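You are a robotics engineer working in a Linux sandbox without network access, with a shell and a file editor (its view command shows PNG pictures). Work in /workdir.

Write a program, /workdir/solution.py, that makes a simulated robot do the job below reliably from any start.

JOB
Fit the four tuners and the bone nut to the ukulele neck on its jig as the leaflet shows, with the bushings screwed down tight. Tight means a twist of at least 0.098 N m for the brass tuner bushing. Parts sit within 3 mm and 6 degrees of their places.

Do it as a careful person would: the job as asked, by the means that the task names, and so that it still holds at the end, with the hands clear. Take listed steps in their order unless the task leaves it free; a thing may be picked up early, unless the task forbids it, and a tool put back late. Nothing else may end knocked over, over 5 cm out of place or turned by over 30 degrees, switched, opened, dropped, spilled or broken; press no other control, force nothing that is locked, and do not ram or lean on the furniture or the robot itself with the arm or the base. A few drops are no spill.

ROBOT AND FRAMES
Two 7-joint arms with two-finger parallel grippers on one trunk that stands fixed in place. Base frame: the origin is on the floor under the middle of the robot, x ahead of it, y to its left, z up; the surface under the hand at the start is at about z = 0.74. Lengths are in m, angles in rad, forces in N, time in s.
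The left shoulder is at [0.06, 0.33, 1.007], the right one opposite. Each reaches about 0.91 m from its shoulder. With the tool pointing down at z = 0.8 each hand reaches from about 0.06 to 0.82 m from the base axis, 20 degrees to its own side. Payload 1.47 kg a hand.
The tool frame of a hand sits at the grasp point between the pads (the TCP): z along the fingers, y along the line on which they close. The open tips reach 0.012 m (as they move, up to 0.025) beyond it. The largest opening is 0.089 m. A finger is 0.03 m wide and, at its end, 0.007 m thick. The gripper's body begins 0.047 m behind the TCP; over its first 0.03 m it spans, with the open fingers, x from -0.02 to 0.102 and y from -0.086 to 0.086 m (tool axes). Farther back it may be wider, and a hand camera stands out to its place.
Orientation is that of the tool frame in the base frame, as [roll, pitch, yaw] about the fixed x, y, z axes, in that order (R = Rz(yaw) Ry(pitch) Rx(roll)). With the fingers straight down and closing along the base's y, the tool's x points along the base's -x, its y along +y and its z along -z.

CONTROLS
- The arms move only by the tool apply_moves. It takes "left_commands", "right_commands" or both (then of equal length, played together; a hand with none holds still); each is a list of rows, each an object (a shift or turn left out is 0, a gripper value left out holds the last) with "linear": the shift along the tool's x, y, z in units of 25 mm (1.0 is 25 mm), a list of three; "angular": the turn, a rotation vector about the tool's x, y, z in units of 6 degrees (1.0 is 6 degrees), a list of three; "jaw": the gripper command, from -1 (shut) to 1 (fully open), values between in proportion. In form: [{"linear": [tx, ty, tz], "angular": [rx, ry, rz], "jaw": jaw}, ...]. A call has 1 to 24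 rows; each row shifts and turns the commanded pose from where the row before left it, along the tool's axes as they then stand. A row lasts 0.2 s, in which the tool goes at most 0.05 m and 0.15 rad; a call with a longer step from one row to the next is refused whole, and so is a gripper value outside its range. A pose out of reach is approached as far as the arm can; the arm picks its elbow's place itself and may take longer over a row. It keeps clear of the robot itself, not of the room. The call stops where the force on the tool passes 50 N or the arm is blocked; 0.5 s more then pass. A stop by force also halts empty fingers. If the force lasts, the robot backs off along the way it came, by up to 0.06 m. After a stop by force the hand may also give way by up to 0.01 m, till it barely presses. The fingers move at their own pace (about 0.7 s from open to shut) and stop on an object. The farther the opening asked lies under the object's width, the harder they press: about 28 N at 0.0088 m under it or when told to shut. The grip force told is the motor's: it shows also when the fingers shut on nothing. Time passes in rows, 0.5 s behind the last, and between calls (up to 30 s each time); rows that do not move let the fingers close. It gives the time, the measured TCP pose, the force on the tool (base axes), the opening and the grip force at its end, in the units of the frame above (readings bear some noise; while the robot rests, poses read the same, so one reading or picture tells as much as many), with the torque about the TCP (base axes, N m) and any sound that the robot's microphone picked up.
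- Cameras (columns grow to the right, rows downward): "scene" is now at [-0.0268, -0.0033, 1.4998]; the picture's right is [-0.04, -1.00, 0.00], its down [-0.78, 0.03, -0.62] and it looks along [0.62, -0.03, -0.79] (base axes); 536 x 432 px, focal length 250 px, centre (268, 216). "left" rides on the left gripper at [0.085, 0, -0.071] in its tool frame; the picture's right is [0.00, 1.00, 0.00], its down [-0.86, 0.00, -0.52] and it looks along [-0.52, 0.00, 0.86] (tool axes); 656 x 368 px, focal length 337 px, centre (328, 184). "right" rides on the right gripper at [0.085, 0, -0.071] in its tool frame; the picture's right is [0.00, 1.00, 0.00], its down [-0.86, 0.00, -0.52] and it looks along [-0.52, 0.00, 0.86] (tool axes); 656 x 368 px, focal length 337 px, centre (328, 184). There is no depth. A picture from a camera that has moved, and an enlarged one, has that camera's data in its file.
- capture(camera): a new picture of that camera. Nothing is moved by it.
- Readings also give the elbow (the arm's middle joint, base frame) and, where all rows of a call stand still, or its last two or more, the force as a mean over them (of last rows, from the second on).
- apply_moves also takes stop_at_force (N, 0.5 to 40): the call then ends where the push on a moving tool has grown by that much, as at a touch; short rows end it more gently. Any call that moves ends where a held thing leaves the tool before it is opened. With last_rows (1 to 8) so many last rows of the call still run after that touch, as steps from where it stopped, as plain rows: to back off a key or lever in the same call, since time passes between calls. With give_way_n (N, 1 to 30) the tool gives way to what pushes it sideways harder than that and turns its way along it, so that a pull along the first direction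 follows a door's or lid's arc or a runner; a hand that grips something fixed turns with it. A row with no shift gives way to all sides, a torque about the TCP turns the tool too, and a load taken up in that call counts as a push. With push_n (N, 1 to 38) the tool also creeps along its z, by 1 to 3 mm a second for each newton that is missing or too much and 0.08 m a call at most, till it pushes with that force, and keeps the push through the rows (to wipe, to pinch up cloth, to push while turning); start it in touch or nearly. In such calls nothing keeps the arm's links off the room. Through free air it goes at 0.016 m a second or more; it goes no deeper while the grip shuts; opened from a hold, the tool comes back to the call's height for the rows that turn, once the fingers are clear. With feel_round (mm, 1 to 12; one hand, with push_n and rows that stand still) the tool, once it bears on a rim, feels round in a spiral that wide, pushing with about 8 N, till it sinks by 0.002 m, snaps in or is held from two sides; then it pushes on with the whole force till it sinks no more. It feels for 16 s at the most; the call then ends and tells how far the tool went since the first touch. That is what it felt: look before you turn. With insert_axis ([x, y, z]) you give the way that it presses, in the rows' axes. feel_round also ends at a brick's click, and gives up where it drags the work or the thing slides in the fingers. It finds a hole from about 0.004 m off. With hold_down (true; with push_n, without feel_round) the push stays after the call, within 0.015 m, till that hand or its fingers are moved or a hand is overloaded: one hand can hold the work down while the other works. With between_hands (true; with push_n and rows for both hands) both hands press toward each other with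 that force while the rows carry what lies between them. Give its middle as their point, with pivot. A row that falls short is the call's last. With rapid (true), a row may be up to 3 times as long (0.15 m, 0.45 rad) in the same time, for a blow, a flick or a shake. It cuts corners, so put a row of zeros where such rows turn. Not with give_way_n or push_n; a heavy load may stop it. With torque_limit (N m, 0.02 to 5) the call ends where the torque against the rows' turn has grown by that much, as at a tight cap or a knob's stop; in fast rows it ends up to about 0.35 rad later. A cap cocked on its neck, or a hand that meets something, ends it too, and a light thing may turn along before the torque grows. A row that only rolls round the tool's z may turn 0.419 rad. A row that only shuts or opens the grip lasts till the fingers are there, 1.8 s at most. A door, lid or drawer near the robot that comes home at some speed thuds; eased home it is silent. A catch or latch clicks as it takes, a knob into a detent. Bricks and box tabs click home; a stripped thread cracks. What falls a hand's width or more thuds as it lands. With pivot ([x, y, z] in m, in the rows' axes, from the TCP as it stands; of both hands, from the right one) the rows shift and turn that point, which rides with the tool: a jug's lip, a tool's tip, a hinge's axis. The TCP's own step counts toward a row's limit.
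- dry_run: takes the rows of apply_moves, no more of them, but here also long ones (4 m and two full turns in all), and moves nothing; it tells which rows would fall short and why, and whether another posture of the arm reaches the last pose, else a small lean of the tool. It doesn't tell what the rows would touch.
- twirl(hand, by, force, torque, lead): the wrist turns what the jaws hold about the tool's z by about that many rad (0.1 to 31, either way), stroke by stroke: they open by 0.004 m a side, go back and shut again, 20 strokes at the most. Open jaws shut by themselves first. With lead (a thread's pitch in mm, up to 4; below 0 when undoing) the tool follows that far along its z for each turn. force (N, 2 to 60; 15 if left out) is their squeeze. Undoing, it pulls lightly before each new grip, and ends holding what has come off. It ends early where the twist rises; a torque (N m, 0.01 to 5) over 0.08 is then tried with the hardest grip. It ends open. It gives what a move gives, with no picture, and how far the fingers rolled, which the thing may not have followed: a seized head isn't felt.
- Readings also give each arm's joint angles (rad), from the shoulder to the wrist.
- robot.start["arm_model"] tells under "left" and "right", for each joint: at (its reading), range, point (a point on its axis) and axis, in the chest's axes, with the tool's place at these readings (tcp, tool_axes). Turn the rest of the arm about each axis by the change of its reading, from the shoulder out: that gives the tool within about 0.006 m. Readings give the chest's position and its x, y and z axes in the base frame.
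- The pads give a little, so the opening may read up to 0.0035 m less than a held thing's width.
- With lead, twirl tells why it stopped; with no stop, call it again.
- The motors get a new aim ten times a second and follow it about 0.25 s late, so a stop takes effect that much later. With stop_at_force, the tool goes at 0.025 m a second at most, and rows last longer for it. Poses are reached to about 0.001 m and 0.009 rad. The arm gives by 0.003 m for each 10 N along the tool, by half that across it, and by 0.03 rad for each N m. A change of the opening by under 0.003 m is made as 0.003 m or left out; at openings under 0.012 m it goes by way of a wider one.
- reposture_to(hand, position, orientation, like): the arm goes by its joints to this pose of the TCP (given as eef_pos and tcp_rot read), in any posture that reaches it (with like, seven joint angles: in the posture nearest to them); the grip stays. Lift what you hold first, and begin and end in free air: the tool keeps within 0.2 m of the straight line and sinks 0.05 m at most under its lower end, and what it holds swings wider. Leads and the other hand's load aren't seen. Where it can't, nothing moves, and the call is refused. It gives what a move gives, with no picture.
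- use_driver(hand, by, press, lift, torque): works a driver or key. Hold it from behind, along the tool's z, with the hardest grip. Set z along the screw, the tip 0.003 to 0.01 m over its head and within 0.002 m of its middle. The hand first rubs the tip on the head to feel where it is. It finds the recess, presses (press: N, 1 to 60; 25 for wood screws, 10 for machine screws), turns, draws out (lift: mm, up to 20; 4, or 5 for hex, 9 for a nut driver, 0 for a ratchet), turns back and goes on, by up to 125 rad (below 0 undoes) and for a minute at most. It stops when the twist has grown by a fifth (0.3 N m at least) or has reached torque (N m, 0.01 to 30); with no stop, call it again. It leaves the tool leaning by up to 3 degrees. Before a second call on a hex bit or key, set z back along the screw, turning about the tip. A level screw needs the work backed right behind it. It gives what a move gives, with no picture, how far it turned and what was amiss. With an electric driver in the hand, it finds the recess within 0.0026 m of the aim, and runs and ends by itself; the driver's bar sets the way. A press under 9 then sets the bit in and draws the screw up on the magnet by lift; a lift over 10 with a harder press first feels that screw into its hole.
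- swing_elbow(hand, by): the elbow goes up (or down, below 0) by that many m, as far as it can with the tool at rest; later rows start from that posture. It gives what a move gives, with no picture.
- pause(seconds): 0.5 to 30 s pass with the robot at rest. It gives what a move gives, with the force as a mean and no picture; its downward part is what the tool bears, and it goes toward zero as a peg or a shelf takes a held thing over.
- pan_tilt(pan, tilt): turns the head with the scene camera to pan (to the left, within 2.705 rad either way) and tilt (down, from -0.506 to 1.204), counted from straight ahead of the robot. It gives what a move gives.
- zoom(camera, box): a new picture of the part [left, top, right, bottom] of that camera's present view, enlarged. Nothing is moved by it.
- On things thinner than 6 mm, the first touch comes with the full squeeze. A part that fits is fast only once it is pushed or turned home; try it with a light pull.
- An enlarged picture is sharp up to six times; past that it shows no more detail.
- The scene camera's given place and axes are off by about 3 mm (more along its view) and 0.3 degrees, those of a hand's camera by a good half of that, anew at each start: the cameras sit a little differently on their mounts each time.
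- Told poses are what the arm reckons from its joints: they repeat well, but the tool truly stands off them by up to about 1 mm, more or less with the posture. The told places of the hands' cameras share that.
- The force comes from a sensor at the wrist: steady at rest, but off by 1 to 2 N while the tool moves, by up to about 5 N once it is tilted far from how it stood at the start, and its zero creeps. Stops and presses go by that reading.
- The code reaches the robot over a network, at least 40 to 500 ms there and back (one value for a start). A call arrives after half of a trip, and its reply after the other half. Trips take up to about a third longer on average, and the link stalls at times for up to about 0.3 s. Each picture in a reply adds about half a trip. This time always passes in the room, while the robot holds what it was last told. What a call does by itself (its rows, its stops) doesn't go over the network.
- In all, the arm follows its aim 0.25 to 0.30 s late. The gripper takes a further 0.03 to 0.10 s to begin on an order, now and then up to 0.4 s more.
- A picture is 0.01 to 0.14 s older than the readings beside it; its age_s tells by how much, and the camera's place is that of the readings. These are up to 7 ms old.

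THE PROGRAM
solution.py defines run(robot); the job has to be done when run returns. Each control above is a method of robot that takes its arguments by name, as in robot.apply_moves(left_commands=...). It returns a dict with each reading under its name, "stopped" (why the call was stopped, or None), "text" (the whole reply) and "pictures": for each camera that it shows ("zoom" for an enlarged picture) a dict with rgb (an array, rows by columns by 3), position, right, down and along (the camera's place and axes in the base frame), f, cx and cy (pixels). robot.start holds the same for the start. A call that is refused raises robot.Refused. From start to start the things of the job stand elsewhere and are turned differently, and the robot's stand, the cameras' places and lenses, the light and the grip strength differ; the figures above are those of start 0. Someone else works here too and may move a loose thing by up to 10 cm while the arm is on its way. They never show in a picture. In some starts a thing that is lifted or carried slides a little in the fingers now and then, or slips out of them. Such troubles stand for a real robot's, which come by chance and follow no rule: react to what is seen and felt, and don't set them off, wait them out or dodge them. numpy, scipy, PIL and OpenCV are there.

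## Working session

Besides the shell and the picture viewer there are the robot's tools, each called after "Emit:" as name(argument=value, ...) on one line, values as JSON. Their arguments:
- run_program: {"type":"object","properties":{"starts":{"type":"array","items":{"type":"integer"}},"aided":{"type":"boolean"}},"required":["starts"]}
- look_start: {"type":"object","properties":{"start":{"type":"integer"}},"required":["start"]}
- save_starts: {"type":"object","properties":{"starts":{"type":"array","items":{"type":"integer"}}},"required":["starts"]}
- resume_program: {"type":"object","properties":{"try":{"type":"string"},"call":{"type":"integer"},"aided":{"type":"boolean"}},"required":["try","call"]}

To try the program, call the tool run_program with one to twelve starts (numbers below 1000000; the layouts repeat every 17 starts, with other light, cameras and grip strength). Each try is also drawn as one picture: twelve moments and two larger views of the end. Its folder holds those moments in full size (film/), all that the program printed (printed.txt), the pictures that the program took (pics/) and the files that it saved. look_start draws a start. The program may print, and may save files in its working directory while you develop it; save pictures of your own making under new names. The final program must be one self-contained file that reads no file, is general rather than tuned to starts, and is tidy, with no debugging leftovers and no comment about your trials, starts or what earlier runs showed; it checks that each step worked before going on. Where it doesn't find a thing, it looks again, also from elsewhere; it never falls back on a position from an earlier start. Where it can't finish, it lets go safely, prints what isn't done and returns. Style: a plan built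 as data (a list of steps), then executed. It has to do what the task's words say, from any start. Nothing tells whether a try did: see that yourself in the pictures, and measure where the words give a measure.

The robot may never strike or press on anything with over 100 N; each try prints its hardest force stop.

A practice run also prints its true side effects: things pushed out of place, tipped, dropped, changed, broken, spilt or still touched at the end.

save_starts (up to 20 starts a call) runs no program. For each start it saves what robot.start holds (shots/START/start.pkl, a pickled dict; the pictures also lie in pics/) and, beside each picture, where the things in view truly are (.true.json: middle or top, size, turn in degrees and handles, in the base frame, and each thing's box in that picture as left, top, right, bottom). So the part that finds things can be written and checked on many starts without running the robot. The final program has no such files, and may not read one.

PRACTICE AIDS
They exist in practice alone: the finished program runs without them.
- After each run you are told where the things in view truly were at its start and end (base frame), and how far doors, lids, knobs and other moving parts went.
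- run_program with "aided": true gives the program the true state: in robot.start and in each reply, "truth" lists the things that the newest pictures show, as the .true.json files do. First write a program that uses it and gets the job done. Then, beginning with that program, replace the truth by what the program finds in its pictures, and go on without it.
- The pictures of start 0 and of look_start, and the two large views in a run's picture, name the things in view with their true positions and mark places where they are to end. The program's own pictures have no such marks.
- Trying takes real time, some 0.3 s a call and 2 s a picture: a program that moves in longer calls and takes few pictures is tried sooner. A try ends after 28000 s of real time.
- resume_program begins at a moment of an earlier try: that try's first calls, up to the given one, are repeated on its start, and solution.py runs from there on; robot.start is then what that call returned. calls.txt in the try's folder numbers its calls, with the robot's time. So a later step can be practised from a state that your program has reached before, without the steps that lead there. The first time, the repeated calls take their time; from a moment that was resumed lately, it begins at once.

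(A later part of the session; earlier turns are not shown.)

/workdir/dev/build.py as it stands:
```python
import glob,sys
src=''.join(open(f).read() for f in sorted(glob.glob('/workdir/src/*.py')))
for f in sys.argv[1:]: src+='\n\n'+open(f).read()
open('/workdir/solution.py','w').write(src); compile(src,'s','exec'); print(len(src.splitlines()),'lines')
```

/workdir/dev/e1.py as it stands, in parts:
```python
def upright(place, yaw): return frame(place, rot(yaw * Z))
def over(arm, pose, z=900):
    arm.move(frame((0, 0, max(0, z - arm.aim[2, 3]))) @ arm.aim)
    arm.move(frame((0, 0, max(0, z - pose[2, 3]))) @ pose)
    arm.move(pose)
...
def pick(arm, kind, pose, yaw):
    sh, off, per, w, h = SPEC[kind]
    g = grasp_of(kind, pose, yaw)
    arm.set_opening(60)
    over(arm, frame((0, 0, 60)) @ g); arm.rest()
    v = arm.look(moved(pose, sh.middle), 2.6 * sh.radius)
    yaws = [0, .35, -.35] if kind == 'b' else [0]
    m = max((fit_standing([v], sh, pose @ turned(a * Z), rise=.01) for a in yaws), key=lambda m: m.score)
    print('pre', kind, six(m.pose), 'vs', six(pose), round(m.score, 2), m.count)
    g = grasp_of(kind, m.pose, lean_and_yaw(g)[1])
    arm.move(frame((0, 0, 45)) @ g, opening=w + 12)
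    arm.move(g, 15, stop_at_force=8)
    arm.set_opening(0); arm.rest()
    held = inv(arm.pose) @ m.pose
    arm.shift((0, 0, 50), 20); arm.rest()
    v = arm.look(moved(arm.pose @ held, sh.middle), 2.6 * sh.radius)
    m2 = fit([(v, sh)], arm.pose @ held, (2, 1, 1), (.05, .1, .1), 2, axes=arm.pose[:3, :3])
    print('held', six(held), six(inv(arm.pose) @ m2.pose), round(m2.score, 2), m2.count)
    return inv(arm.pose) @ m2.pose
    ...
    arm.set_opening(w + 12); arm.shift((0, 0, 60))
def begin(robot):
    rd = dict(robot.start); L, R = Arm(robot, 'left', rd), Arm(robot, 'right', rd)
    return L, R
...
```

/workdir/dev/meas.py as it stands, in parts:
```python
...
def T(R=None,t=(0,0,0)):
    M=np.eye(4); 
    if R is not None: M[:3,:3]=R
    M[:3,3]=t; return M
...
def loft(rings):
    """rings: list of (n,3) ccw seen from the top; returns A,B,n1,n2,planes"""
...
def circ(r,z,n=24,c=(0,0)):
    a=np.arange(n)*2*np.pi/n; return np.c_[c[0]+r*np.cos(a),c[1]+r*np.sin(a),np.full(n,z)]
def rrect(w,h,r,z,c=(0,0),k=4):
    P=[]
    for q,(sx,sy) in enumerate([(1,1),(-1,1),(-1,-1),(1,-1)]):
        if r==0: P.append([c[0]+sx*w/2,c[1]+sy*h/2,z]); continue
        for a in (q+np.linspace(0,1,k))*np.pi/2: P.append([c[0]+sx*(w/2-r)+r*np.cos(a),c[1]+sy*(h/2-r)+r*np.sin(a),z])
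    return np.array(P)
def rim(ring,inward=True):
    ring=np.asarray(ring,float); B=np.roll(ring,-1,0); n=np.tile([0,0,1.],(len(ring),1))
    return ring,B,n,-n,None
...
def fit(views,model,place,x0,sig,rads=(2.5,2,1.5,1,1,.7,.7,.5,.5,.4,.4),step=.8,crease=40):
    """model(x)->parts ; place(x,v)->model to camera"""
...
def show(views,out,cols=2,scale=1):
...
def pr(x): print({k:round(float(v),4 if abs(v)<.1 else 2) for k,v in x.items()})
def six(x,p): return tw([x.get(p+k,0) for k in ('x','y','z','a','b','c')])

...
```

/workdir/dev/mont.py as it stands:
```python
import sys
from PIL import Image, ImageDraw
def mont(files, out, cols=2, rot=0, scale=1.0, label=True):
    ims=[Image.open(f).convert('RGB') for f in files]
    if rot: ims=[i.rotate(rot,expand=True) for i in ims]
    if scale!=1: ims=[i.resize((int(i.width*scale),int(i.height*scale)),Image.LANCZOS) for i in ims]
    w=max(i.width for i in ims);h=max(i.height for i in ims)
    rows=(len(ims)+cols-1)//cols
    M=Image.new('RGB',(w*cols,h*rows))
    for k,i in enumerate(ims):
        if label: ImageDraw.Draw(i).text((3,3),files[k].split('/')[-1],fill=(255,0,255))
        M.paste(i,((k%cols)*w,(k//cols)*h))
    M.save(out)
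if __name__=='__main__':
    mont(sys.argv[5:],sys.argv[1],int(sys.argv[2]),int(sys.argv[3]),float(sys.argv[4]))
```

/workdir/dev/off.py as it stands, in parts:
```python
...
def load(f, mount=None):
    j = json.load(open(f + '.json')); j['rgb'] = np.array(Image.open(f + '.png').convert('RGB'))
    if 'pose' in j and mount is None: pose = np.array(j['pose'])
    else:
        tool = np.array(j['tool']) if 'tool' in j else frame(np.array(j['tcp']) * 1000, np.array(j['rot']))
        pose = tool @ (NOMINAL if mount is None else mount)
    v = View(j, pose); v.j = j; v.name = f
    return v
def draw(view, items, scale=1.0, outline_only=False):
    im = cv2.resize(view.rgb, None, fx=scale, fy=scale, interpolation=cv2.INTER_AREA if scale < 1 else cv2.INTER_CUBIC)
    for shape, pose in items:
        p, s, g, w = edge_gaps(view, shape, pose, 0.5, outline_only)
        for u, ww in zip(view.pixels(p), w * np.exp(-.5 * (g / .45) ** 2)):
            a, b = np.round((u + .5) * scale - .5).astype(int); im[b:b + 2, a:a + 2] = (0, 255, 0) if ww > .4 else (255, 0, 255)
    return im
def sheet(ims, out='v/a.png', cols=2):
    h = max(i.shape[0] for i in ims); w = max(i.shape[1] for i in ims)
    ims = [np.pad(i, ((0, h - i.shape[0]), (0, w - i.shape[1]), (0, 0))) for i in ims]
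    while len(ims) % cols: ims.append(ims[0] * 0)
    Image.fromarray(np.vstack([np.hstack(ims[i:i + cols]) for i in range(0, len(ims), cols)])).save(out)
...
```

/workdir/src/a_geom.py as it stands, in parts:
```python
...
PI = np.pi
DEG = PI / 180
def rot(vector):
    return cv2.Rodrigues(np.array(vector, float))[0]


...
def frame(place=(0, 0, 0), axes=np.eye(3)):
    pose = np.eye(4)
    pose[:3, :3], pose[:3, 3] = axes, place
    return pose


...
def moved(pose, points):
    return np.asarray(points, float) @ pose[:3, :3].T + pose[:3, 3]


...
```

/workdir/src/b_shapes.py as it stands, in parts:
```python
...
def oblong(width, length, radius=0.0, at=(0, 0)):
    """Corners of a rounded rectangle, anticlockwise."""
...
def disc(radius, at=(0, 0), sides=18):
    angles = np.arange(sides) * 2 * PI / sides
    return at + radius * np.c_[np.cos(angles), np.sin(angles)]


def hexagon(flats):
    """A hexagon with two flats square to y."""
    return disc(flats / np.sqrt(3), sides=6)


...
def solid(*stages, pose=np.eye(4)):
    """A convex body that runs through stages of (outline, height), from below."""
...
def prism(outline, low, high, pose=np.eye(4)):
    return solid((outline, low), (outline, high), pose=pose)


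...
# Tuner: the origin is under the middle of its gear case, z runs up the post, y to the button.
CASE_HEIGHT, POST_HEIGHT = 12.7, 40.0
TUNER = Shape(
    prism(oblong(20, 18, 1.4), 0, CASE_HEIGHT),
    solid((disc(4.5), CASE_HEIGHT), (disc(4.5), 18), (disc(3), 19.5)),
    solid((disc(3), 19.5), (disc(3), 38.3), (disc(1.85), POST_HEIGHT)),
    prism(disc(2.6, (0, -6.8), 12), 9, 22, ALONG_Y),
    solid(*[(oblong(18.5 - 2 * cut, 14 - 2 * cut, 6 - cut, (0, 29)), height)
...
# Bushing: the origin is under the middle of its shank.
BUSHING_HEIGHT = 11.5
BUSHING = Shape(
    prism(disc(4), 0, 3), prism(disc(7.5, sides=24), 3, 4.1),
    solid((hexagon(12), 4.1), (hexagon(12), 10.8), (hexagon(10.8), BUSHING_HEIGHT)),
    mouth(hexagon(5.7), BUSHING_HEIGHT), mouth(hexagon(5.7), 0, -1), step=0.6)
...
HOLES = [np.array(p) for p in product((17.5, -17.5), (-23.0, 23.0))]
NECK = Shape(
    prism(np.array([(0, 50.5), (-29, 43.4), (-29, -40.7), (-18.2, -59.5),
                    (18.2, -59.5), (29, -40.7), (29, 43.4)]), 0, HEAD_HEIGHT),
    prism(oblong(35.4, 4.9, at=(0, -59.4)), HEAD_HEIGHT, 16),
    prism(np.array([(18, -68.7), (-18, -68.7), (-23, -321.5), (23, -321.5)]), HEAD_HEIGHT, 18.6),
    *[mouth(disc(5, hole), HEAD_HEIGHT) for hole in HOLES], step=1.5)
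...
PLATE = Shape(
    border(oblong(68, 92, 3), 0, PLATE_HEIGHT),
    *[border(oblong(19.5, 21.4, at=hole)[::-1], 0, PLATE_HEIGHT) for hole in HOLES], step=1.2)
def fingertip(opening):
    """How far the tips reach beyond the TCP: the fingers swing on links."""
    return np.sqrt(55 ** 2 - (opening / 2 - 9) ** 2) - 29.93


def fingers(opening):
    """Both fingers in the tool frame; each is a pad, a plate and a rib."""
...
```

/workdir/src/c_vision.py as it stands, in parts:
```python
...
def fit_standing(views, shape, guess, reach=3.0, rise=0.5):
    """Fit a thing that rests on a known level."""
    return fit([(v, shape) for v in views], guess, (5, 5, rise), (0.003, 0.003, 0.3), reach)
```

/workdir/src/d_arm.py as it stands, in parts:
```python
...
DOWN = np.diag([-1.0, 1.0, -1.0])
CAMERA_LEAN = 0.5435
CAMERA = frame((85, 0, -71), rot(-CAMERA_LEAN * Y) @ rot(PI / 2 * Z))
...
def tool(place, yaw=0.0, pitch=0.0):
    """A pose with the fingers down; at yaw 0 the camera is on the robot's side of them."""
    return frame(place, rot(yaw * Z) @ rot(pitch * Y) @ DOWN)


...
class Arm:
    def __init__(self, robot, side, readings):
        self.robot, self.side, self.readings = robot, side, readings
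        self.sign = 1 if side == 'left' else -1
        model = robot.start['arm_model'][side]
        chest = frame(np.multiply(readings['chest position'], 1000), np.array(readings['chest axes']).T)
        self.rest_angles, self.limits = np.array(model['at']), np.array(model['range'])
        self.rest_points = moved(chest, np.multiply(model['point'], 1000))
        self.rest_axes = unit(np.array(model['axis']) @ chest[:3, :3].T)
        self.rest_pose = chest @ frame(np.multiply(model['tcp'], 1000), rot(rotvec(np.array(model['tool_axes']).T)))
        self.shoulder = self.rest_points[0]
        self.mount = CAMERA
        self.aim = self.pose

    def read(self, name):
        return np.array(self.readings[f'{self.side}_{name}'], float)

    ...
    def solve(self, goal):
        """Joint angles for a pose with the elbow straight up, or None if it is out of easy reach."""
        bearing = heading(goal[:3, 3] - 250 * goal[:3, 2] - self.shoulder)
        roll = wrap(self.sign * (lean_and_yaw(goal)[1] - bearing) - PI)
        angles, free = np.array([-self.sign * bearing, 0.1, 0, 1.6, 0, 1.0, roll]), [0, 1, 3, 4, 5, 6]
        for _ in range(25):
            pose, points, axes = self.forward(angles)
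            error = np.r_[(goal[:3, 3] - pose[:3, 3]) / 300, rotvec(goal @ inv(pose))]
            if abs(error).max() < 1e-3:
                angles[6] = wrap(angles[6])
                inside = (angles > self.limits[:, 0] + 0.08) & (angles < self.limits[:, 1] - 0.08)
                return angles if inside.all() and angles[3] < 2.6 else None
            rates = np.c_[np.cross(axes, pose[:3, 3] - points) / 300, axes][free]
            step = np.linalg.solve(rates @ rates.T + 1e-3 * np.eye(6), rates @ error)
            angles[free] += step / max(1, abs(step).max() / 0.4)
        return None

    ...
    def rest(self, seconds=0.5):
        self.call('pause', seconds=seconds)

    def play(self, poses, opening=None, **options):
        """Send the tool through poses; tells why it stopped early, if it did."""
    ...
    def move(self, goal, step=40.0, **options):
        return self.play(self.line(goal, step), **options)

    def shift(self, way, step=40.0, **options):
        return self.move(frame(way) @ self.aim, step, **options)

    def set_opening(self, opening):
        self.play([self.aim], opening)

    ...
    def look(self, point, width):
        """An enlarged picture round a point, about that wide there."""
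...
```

```bash
cd /workdir && grep -v '^  #.* \(pause\|apply_moves\)  at' runs/009_start1/printed.txt | cut -c1-230 | grep -v 'pic p'; grep -n '#[45][0-9] ' runs/009_start1/printed.txt | cut -c1-130
```

```text
  #1 l reposture_to {'hand': 'left'} at [ 420.   199.6 1079.9] e [ 14.8 -24.5  29.2] [ 0.05 -0.11  5.5 ] w 88.8 F [ 0.  -0.3 -0.2] 
cal 0.8417242908594552 [0.25, -1.2, 0.16, 0.1, 0.0, -0.0]
  #11 r reposture_to {'hand': 'right'} at [ 419.7 -200.  1080.7] e [-28.7 -88.1  35.7] [ 0.23 -0.24 -5.73] w 88.8 F [ 0.4 -0.3  0.5] 
cal 0.832307992993684 [-1.48, -0.88, -3.99, 0.1, -0.1, -0.1]
plate [614.56, 247.63, 758.0, -0.1, 0.4, -0.0] 0.6427410467471638 532
plate [614.75, 247.42, 758.0, -0.3, 0.0, 0.0] 0.6739037426795713 532
plate [614.76, 247.45, 758.0, 0.0, -0.5, 0.0] 0.619741939243658 532
plate all [614.77, 247.71, 757.18, -0.3, 0.2, 0.0] 0.6780583141306968 1596
pre b [601.9, 40.55, 758.0, 0.0, -0.0, -117.1] vs [602.0, 40.0, 758.0, 0.0, 0.0, -88.0] 0.76 338
  #43 l apply_moves {'stop_at_force': 8} at [601.2  39.8 788.1] e [-0.7  -0.75  0.21] [-0.15  0.01 -0.01] w 23.6 F [0.  0.  0.3] 
held [0.26, 1.13, 30.1, 89.9, -155.8, 0.1] [-2.29, 0.05, 32.1, -87.9, 153.4, -2.0] 0.75 265
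  #52 l apply_moves {'stop_at_force': 3} at [379.6 159.4 770.3] e [ 0.04 -0.77  2.12] [-0.1   0.04  0.04] w 12.0 F [-0.2  0.1  0.3] stopped in row 7 (left hand): the force on the tool changed by as much as was asked; the commanded
pre b [602.51, 118.02, 758.0, -0.0, -0.0, -39.4] vs [602.0, 118.0, 758.0, 0.0, 0.0, -9.0] 0.76 338
  #63 l apply_moves {'stop_at_force': 8} at [602.4 118.3 788.2] e [-0.11  0.28  0.31] [ 0.19  0.07 -0.13] w 24.4 F [0.  0.2 0.1] 
held [0.03, -0.5, 30.4, -89.8, 155.9, 0.3] [-2.76, -0.05, 32.46, -88.9, 153.8, -1.5] 0.77 279
  #72 l apply_moves {'stop_at_force': 3} at [379.4 210.1 770.2] e [0.63 0.69 1.65] [ 0.02 -0.32  0.14] w 12.0 F [ 0.2 -0.1  0.4] stopped in row 7 (left hand): the force on the tool changed by as much as was asked; the commanded po
pre t [424.2, 29.97, 740.0, 0.0, -0.0, 164.7] vs [423.49, 29.04, 740.0, 0.0, 0.0, 165.0] 0.5 387
  #82 l apply_moves {'stop_at_force': 8} at [423.5  29.2 771. ] e [-0.7  -0.77  0.44] [ 0.05  0.2  -0.13] w 32.4 F [ 0.3 -0.1  0. ] 
held [-0.83, -0.61, 30.9, -127.3, -127.1, -0.2] [-2.37, -0.26, 31.85, -126.7, -127.8, -1.1] 0.56 361
plate [613.87, 247.48, 757.18, -0.4, -0.0, 0.2] 0.7637668363849012 354
  #93 l apply_moves {'stop_at_force': 4} at [635.2 223.1 793.1] e [ 0.55 -1.38  6.99] [ 0.02  0.17 -0.2 ] w 20.0 F [0.  0.1 0.4] stopped in row 7 (left hand): the force on the tool changed by as much as was asked; the commanded po
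tuner-goal [1.38, 0.55, 3.99, -0.4, 0.9, -0.2]
  #95 l apply_moves {'push_n': 8, 'feel_round': 3} at [632.8 224.5 789. ] e [-2.4  1.4 -4.1] [ 0.07  0.4  -0.46] w 20.0 F [-0.7  0.4  1.7] stopped in row 3 (left hand): it sank and bears again, or is held from two sides; the comma
      ['clock: 147.3', "left joints allow a turn about the tool's z of: [3.84, -2.618]", 'the left tool went since the first touch: [-0.0028, 0.0014, -0.0039]', 'stopped in row 3 (left hand): it sank and bears again, or is held fr
tuner-goal [-0.1, -2.16, -0.09, -0.8, 0.9, -0.7]
placed [0.38, -1.07, -0.01, 0.0, 0.0, 0.1] 0.5750913206176868
pre t [411.78, 82.15, 740.0, 0.1, -0.2, -122.9] vs [410.68, 82.35, 740.0, -0.0, -0.0, -123.0] 0.52 341
  #107 l apply_moves {'stop_at_force': 8} at [412.1  81.9 770.4] e [ 0.32 -0.25 -0.16] [-0.08  0.05 -0.06] w 32.0 F [0.1 0.  0. ] 
held [0.34, 0.0, 30.4, -127.2, 127.3, -0.3] [-0.39, -0.23, 30.55, -125.9, 127.0, -1.2] 0.62 294
plate [614.72, 247.39, 757.18, -0.2, 0.3, 0.0] 0.6732416841864147 455
  #118 l apply_moves {'stop_at_force': 4} at [633.  270.3 787.8] e [ 1.13 -0.65  3.27] [-0.03  0.    0.  ] w 20.0 F [0.5 0.  0.4] stopped in row 8 (left hand): the force on the tool changed by as much as was asked; the commanded p
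tuner-goal [0.67, 1.07, 0.27, 1.5, -0.0, -0.0]
placed [0.76, 0.26, -0.0, 0.0, 0.1, -0.5] 0.5681347554966368
pre t [557.38, 111.89, 758.0, -0.0, -0.2, -179.9] vs [558.0, 112.5, 758.0, -0.0, -0.0, -180.0] 0.51 339
  #131 l apply_moves {'stop_at_force': 8} at [557.1 112.5 788.6] e [-0.28  0.61  0.04] [-0.11  0.09 -0.06] w 32.0 F [0.2 0.1 0. ] 
held [-0.45, 0.29, 30.8, 127.1, -127.5, 0.0] [-1.84, 0.2, 32.36, -127.3, 126.6, -1.4] 0.62 296
plate [612.96, 247.86, 757.18, -0.6, 0.0, 0.2] 0.6160217282500787 470
  #142 l apply_moves {'stop_at_force': 4} at [599.1 224.9 786.8] e [-0.01 -0.02  0.06] [ 0.09  0.12 -0.03] w 0.0 F [ 0.4 -0.1  0. ] 
tuner-goal [0.05, 0.33, -2.94, 1.0, -0.1, -0.0]
placed [-0.18, -0.08, -0.0, 0.0, 0.0, -0.3] 0.1702852759071834
pre t [676.86, 58.42, 758.0, 0.1, -0.2, -149.6] vs [677.25, 58.69, 758.0, -0.0, -0.0, -150.0] 0.56 342
  #155 l apply_moves {'stop_at_force': 8} at [676.4  58.8 788.5] e [-0.46  0.38 -0.06] [0.05 0.14 0.06] w 32.0 F [ 0.3 -0.1  0. ] 
held [-0.5, 0.44, 30.2, -127.3, 127.1, -0.4] [-1.61, -0.05, 31.16, -126.2, 126.8, -1.6] 0.61 316
plate [613.21, 247.54, 757.18, -0.1, -0.0, 0.3] 0.5756266372553472 445
  #166 l apply_moves {'stop_at_force': 4} at [599.2 270.7 792.3] e [0.33 0.05 7.04] [-0.09 -0.11 -0.15] w 20.0 F [ 0.  -0.2  0.4] stopped in row 7 (left hand): the force on the tool changed by as much as was asked; the commanded p
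tuner-goal [-0.12, 0.33, 3.94, 1.2, -0.3, -0.1]
  #168 l apply_moves {'push_n': 8, 'feel_round': 3} at [596.2 270.8 788.2] e [-3.   0.1 -4.1] [0.19 0.8  0.23] w 20.0 F [-0.6  0.3  0.7] stopped in row 3 (left hand): it sank and bears again, or is held from two sides; the command
      ['clock: 258.4', "left joints allow a turn about the tool's z of: [3.84, -3.665]", 'the left tool went since the first touch: [-0.0035, 0.0001, -0.0038]', 'stopped in row 3 (left hand): it sank and bears again, or is held fr
tuner-goal [0.2, 3.05, -0.05, 2.0, -0.5, 0.1]
placed [-0.16, 1.83, -0.01, -0.1, -0.0, -0.7] 0.5793932305639127
46:  #40 l pause  at [601.9  39.2 847.5] e [-0.1  -0.8  -0.39] [0.13 0.06 0.01] w 59.6 F [-0.1  0.3  0.1] 
49:  #42 l apply_moves  at [602.   40.3 833.6] e [ 0.1  -0.25  0.71] [-0.29 -0.08 -0.01] w 23.6 F [-0.5  0.3  0.4] 
50:  #43 l apply_moves {'stop_at_force': 8} at [601.2  39.8 788.1] e [-0.7  -0.75  0.21] [-0.15  0.01 -0.01] w 23.6 F [0.  0.  0.3
51:  #44 l apply_moves  at [601.1  39.8 788.1] e [-0.8  -0.75  0.21] [-0.15  0.01 -0.01] w 12.0 F [0.  0.1 0.6] 
52:  #45 l pause  at [601.1  39.8 788.1] e [-0.8  -0.75  0.21] [-0.15  0.01 -0.01] w 12.0 F [0.1 0.  0.7] 
53:  #46 l apply_moves  at [601.   39.7 837.8] e [-0.9  -0.85 -0.09] [-0.11  0.17 -0.12] w 12.0 F [-0.1  0.4 -0.1] 
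54:  #47 l pause  at [601.2  39.6 837.7] e [-0.7  -0.95 -0.19] [-0.21  0.11 -0.01] w 12.0 F [ 0.1  0.4 -0.1] 
57:  #49 l apply_moves  at [601.9  40.1 900.6] e [-0.   -0.45  0.6 ] [-0.21  0.11 -0.01] w 12.0 F [0.1 0.  0.2] 
58:  #50 l apply_moves  at [379.2 159.8 900.8] e [-0.36 -0.37  0.8 ] [ 0.12 -0.29  0.02] w 12.0 F [0.1 0.  0.3] 
59:  #51 l apply_moves  at [379.2 159.4 780.2] e [-0.36 -0.77  0.02] [-0.1   0.04  0.04] w 12.0 F [-0.1 -0.1  0.1] 
60:  #52 l apply_moves {'stop_at_force': 3} at [379.6 159.4 770.3] e [ 0.04 -0.77  2.12] [-0.1   0.04  0.04] w 12.0 F [-0.2  0.1  
61:  #53 l apply_moves  at [379.6 159.4 770.3] e [0. 0. 0.] [ 0. -0.  0.] w 24.4 F [ 0.  -0.1 -0.1] 
62:  #54 l apply_moves  at [380.  159.  829.9] e [ 0.4 -0.4 -0.4] [-0.14 -0.09 -0.11] w 24.4 F [-0.1  0.3  0.3] 
63:  #55 l apply_moves  at [380.  159.5 829.9] e [ 0.4  0.1 -0.4] [-0.05 -0.03 -0.11] w 60.4 F [-0.1  0.   0. ] 
64:  #56 l apply_moves  at [378.8 160.3 900.1] e [-0.8  0.9  0.1] [-0.19 -0.12  0.  ] w 60.4 F [0.2 0.3 0. ] 
65:  #57 l apply_moves  at [503.9 136.5 900. ] e [0.17 0.21 0.  ] [0.18 0.03 0.07] w 60.4 F [0.  0.2 0.1] 
66:  #58 l apply_moves  at [602.1 118.4 900.5] e [0.1 0.4 0.5] [0.13 0.21 0.03] w 60.4 F [-0.2  0.  -0.2] 
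67:  #59 l apply_moves  at [601.8 117.7 847.7] e [-0.2  -0.3  -0.19] [ 0.2  -0.03  0.09] w 60.4 F [-0.1  0.2  0. ] 
```

```bash
cd /workdir && python3 dev/mont.py v/a.png 4 0 0.55 runs/009_start1/p0{10,11,14,15,16,17,18,19,20,21,23,24,26,27,28,29}.png
```

```text
(no output)
```

View /workdir/v/a.png

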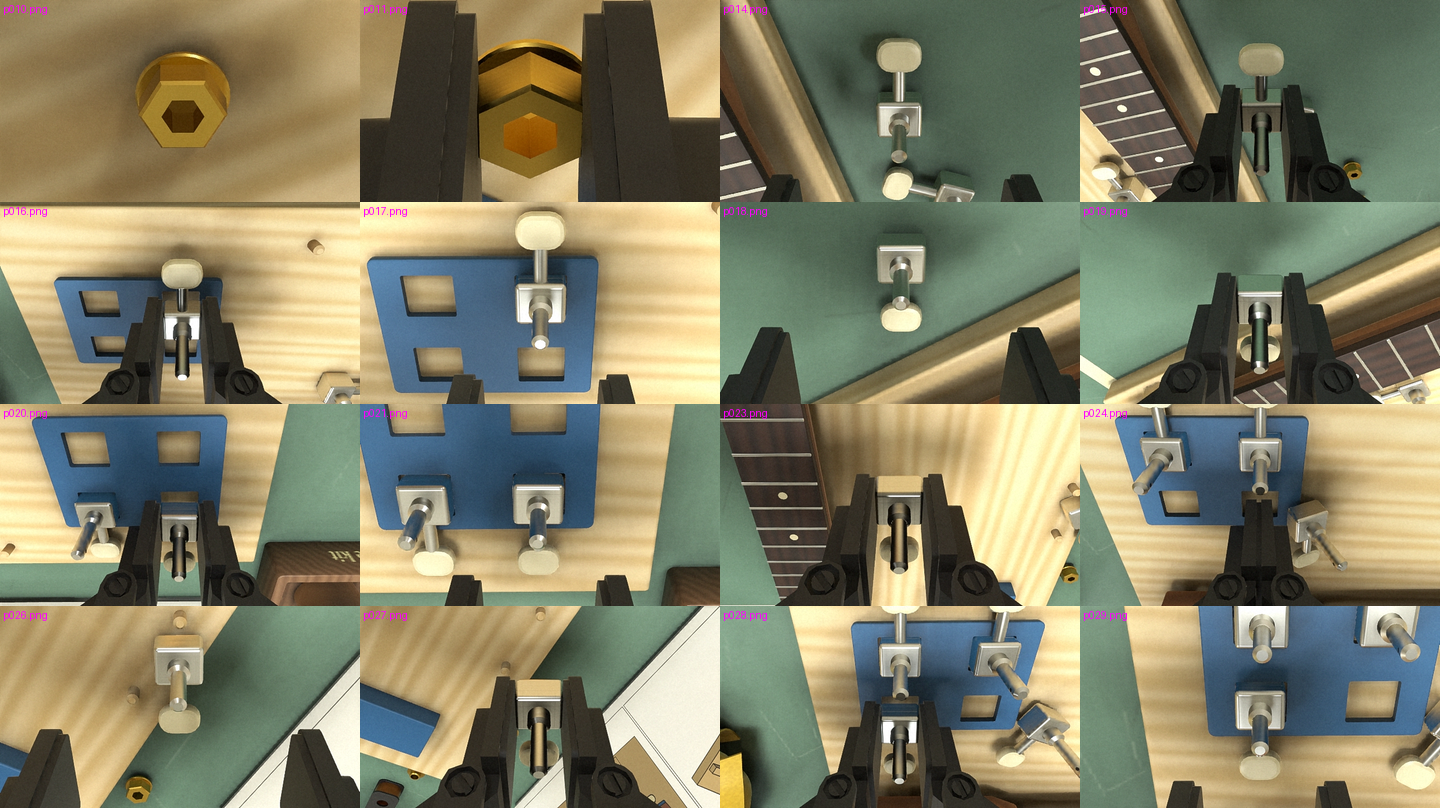

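```bash
cd /workdir && grep '#13[5-9] \|#14[01] ' runs/009_start1/printed.txt | cut -c1-330; cat > dev/t2.py <<'EOF'
exec(open('dev/off.py').read())
ims=[]
for n,sh,h in [('p011',BUSHING,[0.26,0.05,30.1,89.9,-155.8,0.1]),('p015',TUNER,[-0.83,0,30.9,-127.3,-127.1,-0.2]),('p023',TUNER,[-0.45,0,30.8,127.1,-127.5,0]),('p013',BUSHING,[0.03,0,30.4,-89.8,155.9,0.3])]:
    v=load('runs/009_start1/'+n); T=np.array(v.j['tool']); v.covers=[(fingers(v.j['width']),T)]
    P=T@frame(h[:3],rot(np.array(h[3:])*DEG))
    im=draw(v,[(sh,P)],2); ims.append(im[:,400:912] if sh is TUNER else im[:,300:1012])
sheet([np.hstack(ims[:3])],cols=1)
EOF
python3 dev/t2.py
```

```text
  #135 l pause  at [556.8 112.3 838.5] e [-0.58  0.41 -0.06] [-0.11  0.02 -0.18] w 20.0 F [ 0.3  0.  -0.2] 
  #137 l apply_moves  at [555.9 111.7 899.8] e [-1.48 -0.19 -0.2 ] [-0.11  0.09 -0.18] w 20.0 F [ 0.3  0.  -0.3] 
  #138 l apply_moves  at [599.3 224.8 900.2] e [ 0.19 -0.12  0.2 ] [ 0.09  0.17 -0.14] w 0.0 F [0.3 0.2 0.1] stopped in row 13 (left hand): the held thing left the tool; the commanded pose is now the measured one
  #139 l apply_moves  at [598.9 225.  802.4] e [-0.21  0.08  0.66] [ 0.09  0.23 -0.03] w 0.0 F [ 0.2  0.  -0.1] 
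  #140 l pause  at [598.6 225.2 802.1] e [-0.51  0.28  0.36] [ 0.09  0.23 -0.03] w 0.0 F [ 0.4 -0.2 -0.1] 
```

View /workdir/v/a.png

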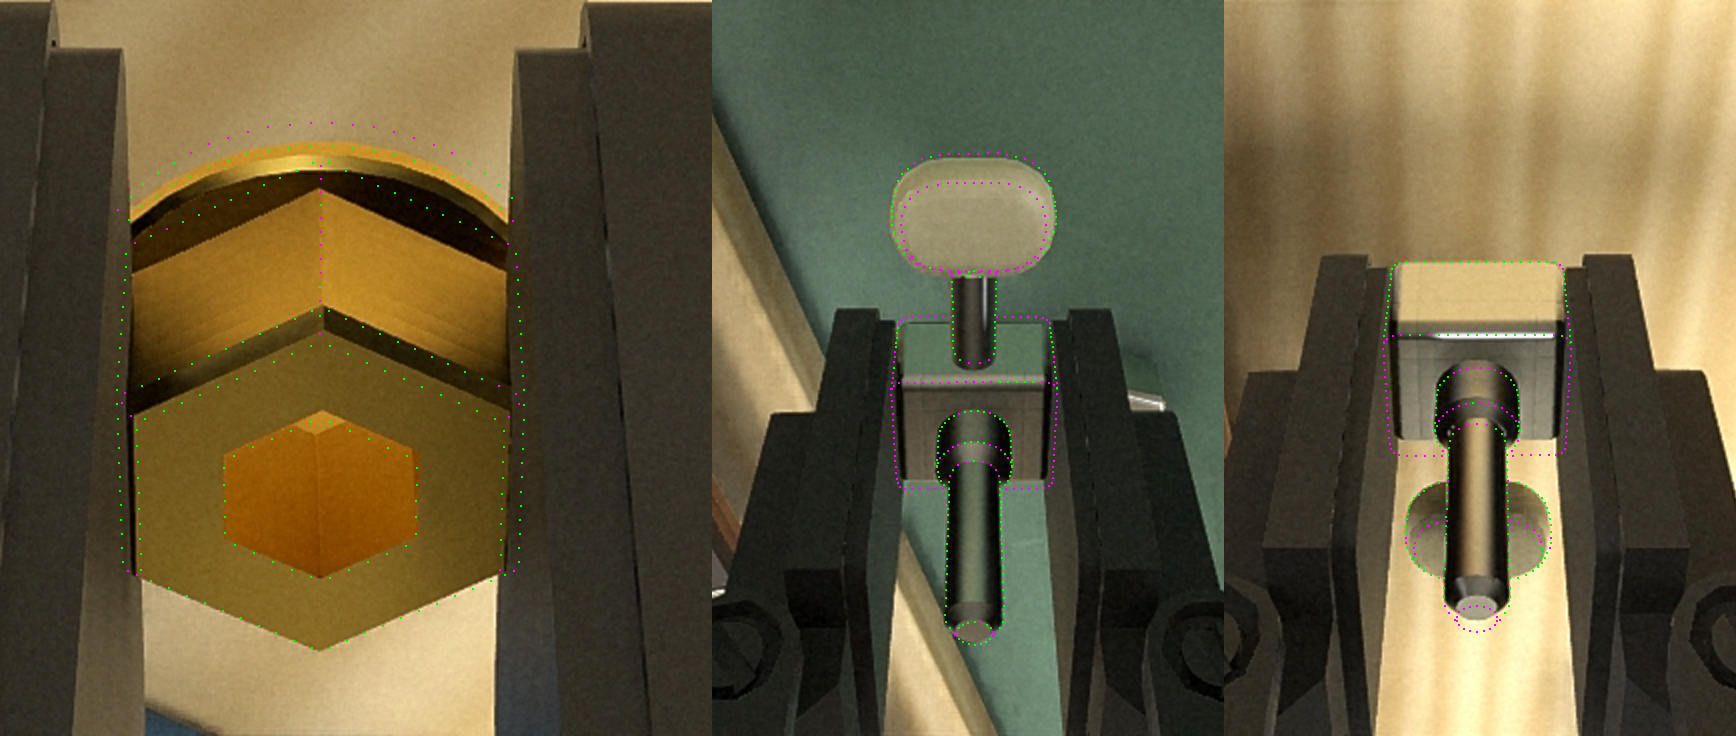

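```bash
cd /workdir && cat > dev/m6.py <<'EOF'
from meas import *
import sys
from scipy.spatial.transform import Rotation as Rot
def L(n):
    f='runs/009_start1/'+n; j=json.load(open(f+'.json'))
    return dict(name=f,rgb=np.array(Image.open(f+'.png').convert('RGB')),cam=np.array(j['pose']),f=j['f'],c=np.array([j['cx'],j['cy']])-.5,feat={},j=j)
def up(x,y,z,a): return T(Rot.from_rotvec([0,0,np.radians(a)]).as_matrix(),(x,y,z))
def hd(v,h): return np.array(v['j']['tool'])@T(Rot.from_rotvec(np.radians(h[3:])).as_matrix(),h[:3])
def run(items,model,x0,fixed=(),step=.6,crease=30,rads=(1.5,1,1,.7,.5,.4,.3,.3)):
    x=dict(x0); sig={}; V=[]
    for i,(n,p) in enumerate(items):
        v=L(n); v['P']=up(*p) if len(p)==4 else hd(v,p); v['key']=f'v{i}'; V.append(v)
        for k,s in zip('xyzc',(1,1,.05,.05)): x[f'v{i}{k}']=0; sig[f'v{i}{k}']=s
    def place(x,v): return np.linalg.inv(v['cam'])@v['P']@six(x,v['key'])
    x=fit(V,model,place,x,sig,rads=rads[:4],crease=crease,step=step)
    sig.update({k:.5 for k in x0 if k not in fixed})
    x=fit(V,model,place,x,sig,rads=rads[2:],crease=crease,step=step)
    pr({k:v for k,v in x.items() if k[0]!='v'}); print([v['res'] for v in V]); print(np.array([[x[f'v{i}{k}'] for k in 'xyz'] for i in range(len(V))]).round(2).tolist())
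    return V
def tuner(x):
    st=lambda y:np.c_[circ(x['sr'],0,16)[:,0],np.full(16,y),x['sz']+circ(x['sr'],0,16)[:,1]]
    b=lambda i,z: rrect(x['bw']-2*i,x['bl']-2*i,x['br']-i,x['sz']+z,(0,x['by']),5)
    c=lambda i,z: rrect(x['w']-2*i,x['l']-2*i,1.3-i*.8,z,k=3)
    return [loft([c(x['e'],0),c(0,x['e']),c(0,x['h']-x['e']),c(x['e'],x['h'])]),loft([circ(x['cr'],x['h']),circ(x['cr'],x['c1']),circ(x['pr'],x['c2'])]),
      loft([circ(x['pr'],x['c2']),circ(x['pr'],x['p1']),circ(x['tr'],x['p2'])]),loft([st(x['l']/2),st(x['by']-x['bl']/2)]),
      loft([b(x['bi'],-x['bt']),b(0,-x['bt2']),b(0,x['bt2']),b(x['bi'],x['bt'])])]
t0=dict(w=20,l=18,e=.9,h=12.5,cr=4.5,c1=18,c2=19.5,pr=3,p1=38.3,p2=40,tr=1.85,sr=2.5,sz=6.5,bw=18,bl=14,br=6,by=29,bi=1.2,bt=3,bt2=1.5)
def bush(x):
    hx=lambda r,z: circ(r/np.cos(np.pi/6),z,6)
    return [loft([circ(x['sr'],0),circ(x['sr'],x['f0'])]),loft([circ(x['fr'],x['f0']),circ(x['fr'],x['f1']),circ(x['fr']-.4,x['f1']+.4)]),loft([hx(x['af'],x['f1']+.4),hx(x['af'],x['h1']),hx(x['at'],x['h2'])]),rim(hx(x['ho'],x['h2']))]
b0=dict(sr=4,f0=3.6,fr=7.5,f1=4.1,af=5.8,h1=10.8,h2=11.5,at=5.4,ho=2.7)
V=run([('p014',(424.2,29.97,740,164.7)),('p018',(411.78,82.15,740,-122.9)),('p022',(557.38,111.89,758,-179.9)),('p026',(676.86,58.42,758,-149.6)),
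 ('p015',[-0.83,0,30.9,-127.3,-127.1,-0.2]),('p019',[0.34,0,30.4,-127.2,127.3,-0.3]),('p023',[-0.45,0,30.8,127.1,-127.5,0]),('p027',[-0.5,0,30.2,-127.3,127.1,-0.4])],tuner,t0)
V2=run([('p010',(601.9,40.55,758,-117.1)),('p012',(602.51,118.02,758,-39.4)),('p011',[0.26,0.05,30.1,89.9,-155.8,0.1]),('p013',[0.03,0,30.4,-89.8,155.9,0.3])],bush,b0,fixed=('sr',),step=.3,rads=(1,.7,.5,.4,.3,.2,.2,.15))
show([V[0],V[3],V[4],V[6],V2[0],V2[2]],'v/a.png',3)
EOF
cd /workdir && python3 dev/m6.py
```

```text
{'w': 19.78, 'l': 17.56, 'e': 0.6, 'h': 12.19, 'cr': 4.46, 'c1': 17.83, 'c2': 19.46, 'pr': 2.9, 'p1': 38.23, 'p2': 39.66, 'tr': 1.87, 'sr': 2.55, 'sz': 7.64, 'bw': 18.52, 'bl': 14.15, 'br': 6.07, 'by': 29.0, 'bi': 0.58, 'bt': 2.42, 'bt2': 1.14}
[(0.087, 0.43), (0.096, 0.39), (0.093, 0.4), (0.091, 0.41), (0.089, 0.46), (0.096, 0.45), (0.104, 0.4), (0.093, 0.46)]
[[0.0, 0.23, -0.0], [-0.02, -0.23, 0.0], [-0.0, -0.43, -0.0], [-0.02, -0.36, 0.0], [-0.08, -0.16, -0.01], [0.02, 0.01, -0.0], [-0.04, -0.69, -0.02], [-0.03, -0.46, -0.01]]
{'sr': 4.0, 'f0': 3.91, 'fr': 7.63, 'f1': 3.98, 'af': 5.7, 'h1': 11.04, 'h2': 11.15, 'at': 5.58, 'ho': 2.87}
[(0.047, 0.48), (0.051, 0.45), (0.042, 0.47), (0.038, 0.5)]
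[[-0.01, 0.17, 0.01], [0.13, 0.08, 0.01], [0.08, 0.15, -0.01], [0.27, 0.4, -0.0]]
```

View /workdir/v/a.png

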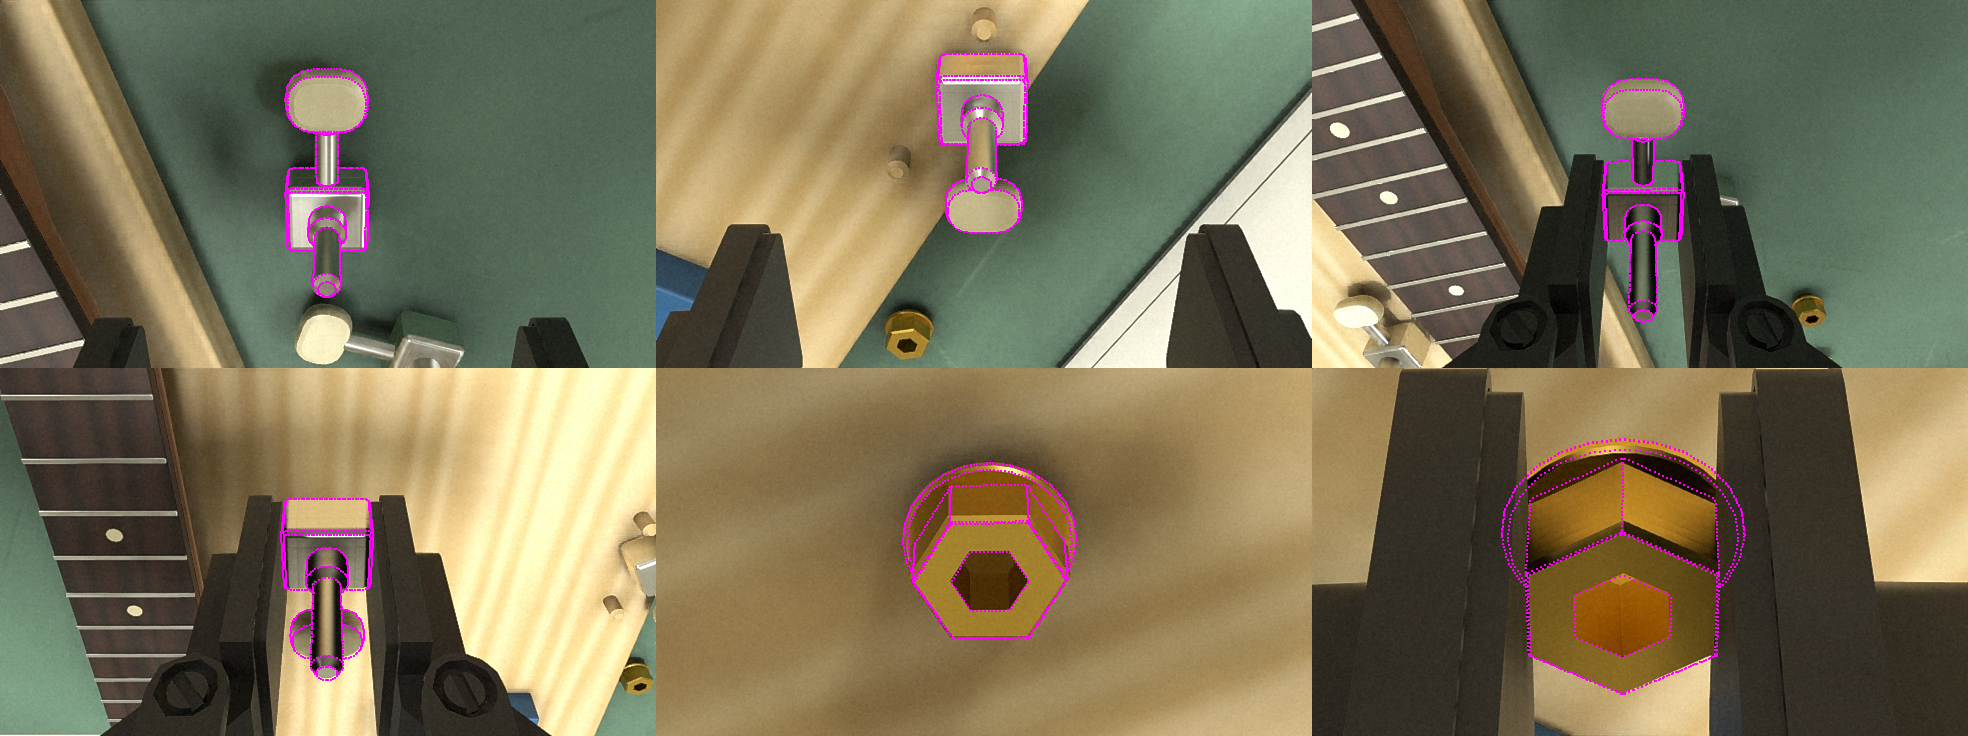

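```bash
cd /workdir && python3 - <<'EOF'
import pickle,re
p='/workdir/src/b_shapes.py'; s=open(p).read()
s=s.replace("CASE_HEIGHT, POST_HEIGHT = 12.7, 40.0","CASE_HEIGHT, POST_HEIGHT = 12.3, 39.8").replace("prism(oblong(20, 18, 1.4), 0, CASE_HEIGHT)","prism(oblong(19.6, 17.4, 1.4), 0.3, CASE_HEIGHT)")
s=s.replace("prism(disc(4), 0, 3), prism(disc(7.5, sides=24), 3, 4.1)","prism(disc(4), 0, 3.5), prism(disc(7.5, sides=24), 3.5, 4.3)").replace("solid((hexagon(12), 4.1), (hexagon(12), 10.8), (hexagon(10.8), BUSHING_HEIGHT))","prism(hexagon(11.3), 4.3, BUSHING_HEIGHT)").replace("BUSHING_HEIGHT = 11.5","BUSHING_HEIGHT = 11.3")
open(p,'w').write(s)
p='/workdir/src/d_arm.py'; s=open(p).read(); s=s.replace("angles[3] < 2.6","angles[3] < 2.5"); open(p,'w').write(s)
d=pickle.load(open('shots/1/start.pkl','rb'))
s=open('dev/e1.py').read()
s=s[:s.index('def begin')]
s=s.replace("(2, 1, 1), (.05, .1, .1)","(2, 1, .1), (.02, .02, .05)")
s+='''
MODEL=%r
def begin(robot):
    print('arm_model' in robot.start, list(robot.start))
    robot.start['arm_model']=MODEL
    rd = dict(robot.start); L, R = Arm(robot, 'left', rd), Arm(robot, 'right', rd)
    L.mount=CAMERA@frame((0.25,-1.2,0.16),rot((.001,0,0))); R.mount=CAMERA@frame((-1.48,-.88,-3.99),rot((.0011,-.0009,-.0019)))
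    return L, R
def side_eye(p, yaw, lean):
    Rr = rot(yaw * Z) @ rot((CAMERA_LEAN - lean) * Y) @ DOWN
    return frame(np.array(p) - Rr @ CAMERA[:3, 3], Rr)
def show_side(L, R, held, sh, yaws):
    for yaw in yaws:
        over(L, tool((450, 100, 960), yaw), 960); L.rest()
        P = moved(L.pose @ held, sh.middle)
        R.move(side_eye(P + (0, -230, 0), -PI / 2, PI / 2)); R.rest()
        R.look(P, 2.4 * sh.radius); print('SIDE', six(L.pose @ held))
    R.look(P + (0, 0, 70), 260)
''' % (d['arm_model'],)
open('dev/ebase.py','w').write(s)
EOF
cat > dev/e2.py <<'EOF'
def run(robot):
    L, R = begin(robot)
    R.move(tool((400, -250, 1030), -PI / 2))
    a = 60 * DEG; p = upright(np.array([576, 194, 758]) - 13.5 * np.array([-np.sin(a), np.cos(a), 0]), a)
    held = pick(L, 't', p, PI)
    show_side(L, R, held, TUNER, (PI / 2, PI, 1.5 * PI))
    R.move(tool((400, -250, 1030), -PI / 2))
    J = frame((613.2, 247.5, 758)); hole = HOLES[2]
    goal = J @ upright((*hole, 0), PI / 2)
    g = goal @ inv(held); over(L, frame((0, 0, 12)) @ g); L.rest()
    v = L.look(goal[:3, 3] + 12 * Z, 110); v.covers.append((TUNER, L.pose @ held))
    m = fit_standing([v], PLATE, J, 2, .01); print('plate', six(m.pose), m.score, m.count); J = m.pose
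    goal = J @ upright((*hole, 0), PI / 2)
    L.move(frame((0, 0, -3)) @ goal @ inv(held), 2, stop_at_force=4); L.rest()
    print('tuner-goal', six(inv(goal) @ L.pose @ held))
    if (L.pose @ held)[2, 3] > goal[2, 3] + 2:
        L.play([L.aim] * 3, push_n=8, feel_round=3); print('tuner-goal', six(inv(goal) @ L.pose @ held))
    L.set_opening(30); L.shift((0, 0, 70)); L.rest()
    v = L.look(J[:3, 3] + 12 * Z, 140)
    for hole in HOLES:
        goal = J @ upright((*hole, 0), -np.sign(hole[0]) * PI / 2)
        m = fit_standing([v], TUNER, goal, 2, .01); print('placed', six(inv(J) @ m.pose), m.score)
    Nk = frame((494.5, 248.5, 768))
    L.set_opening(70)
    over(L, tool(moved(Nk, (0, -50, 130)), -PI / 2)); L.rest()
    v = L.look(moved(Nk, (0, -30, 12)), 200)
    m = fit_standing([v], NECK, Nk, 4, .01); print('neck', six(m.pose), m.score, m.count); Nk = m.pose
    g = Nk @ tool((0, -100, 2 + fingertip(38)), -PI / 2)
    L.move(frame((0, 0, 40)) @ g, opening=52); L.move(g, 15, stop_at_force=8); L.rest()
    v = L.look(moved(Nk, (0, -60, 12)), 200)
    m = fit_standing([v], NECK, Nk, 2, .01); print('neck', six(m.pose), m.score, m.count)
    t0 = L.read('torque'); L.set_opening(0); L.rest(); held = inv(L.pose) @ Nk
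    L.shift((0, 0, 45), 8); L.rest(); print('torque', t0, L.readings['left_torque'])
    for k in range(2):
        v = L.look(moved(L.pose @ held, (0, -60, 12)), 200)
        m = fit([(v, NECK)], L.pose @ held, (2, 2, 2), (.05, .05, .05), 2); print('held', six(inv(held) @ inv(L.pose) @ m.pose), m.score, m.count)
        L.rest(5)
    L.move(frame((0, 0, 48)) @ J @ inv(held), 10); L.rest()
    v = L.look(moved(L.pose @ held, (0, -60, 12)), 200)
    m = fit([(v, NECK)], L.pose @ held, (2, 2, 2), (.05, .05, .05), 2); print('held', six(inv(held) @ inv(L.pose) @ m.pose), m.score, m.count)
    R.move(side_eye((380, 60, 900), PI + .5, 1.2)); R.rest()
    R.look(J[:3, 3] + 30 * Z, 130); R.look(J[:3, 3] + (0, -150, 40), 200)
    L.move(frame((0, 0, 8)) @ J @ inv(held), 3, stop_at_force=5); L.rest()
    print('neck-goal', six(inv(J) @ L.pose @ held))
    R.look(J[:3, 3] + 30 * Z, 130)
    L.set_opening(52); L.shift((0, 0, 60)); R.rest()
    R.look(J[:3, 3] + 30 * Z, 130); R.look(J[:3, 3] + (0, -150, 20), 200)
    R.move(tool((400, -250, 1030), -PI / 2))
EOF
python3 dev/build.py dev/dbg.py dev/ebase.py dev/e2.py; tail -3 runs/009_start1/calls.txt | cut -c1-200
```

```text
638 lines
171 261.6 s pause
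172 261.9 s zoom
173 263.5 s apply_moves
```

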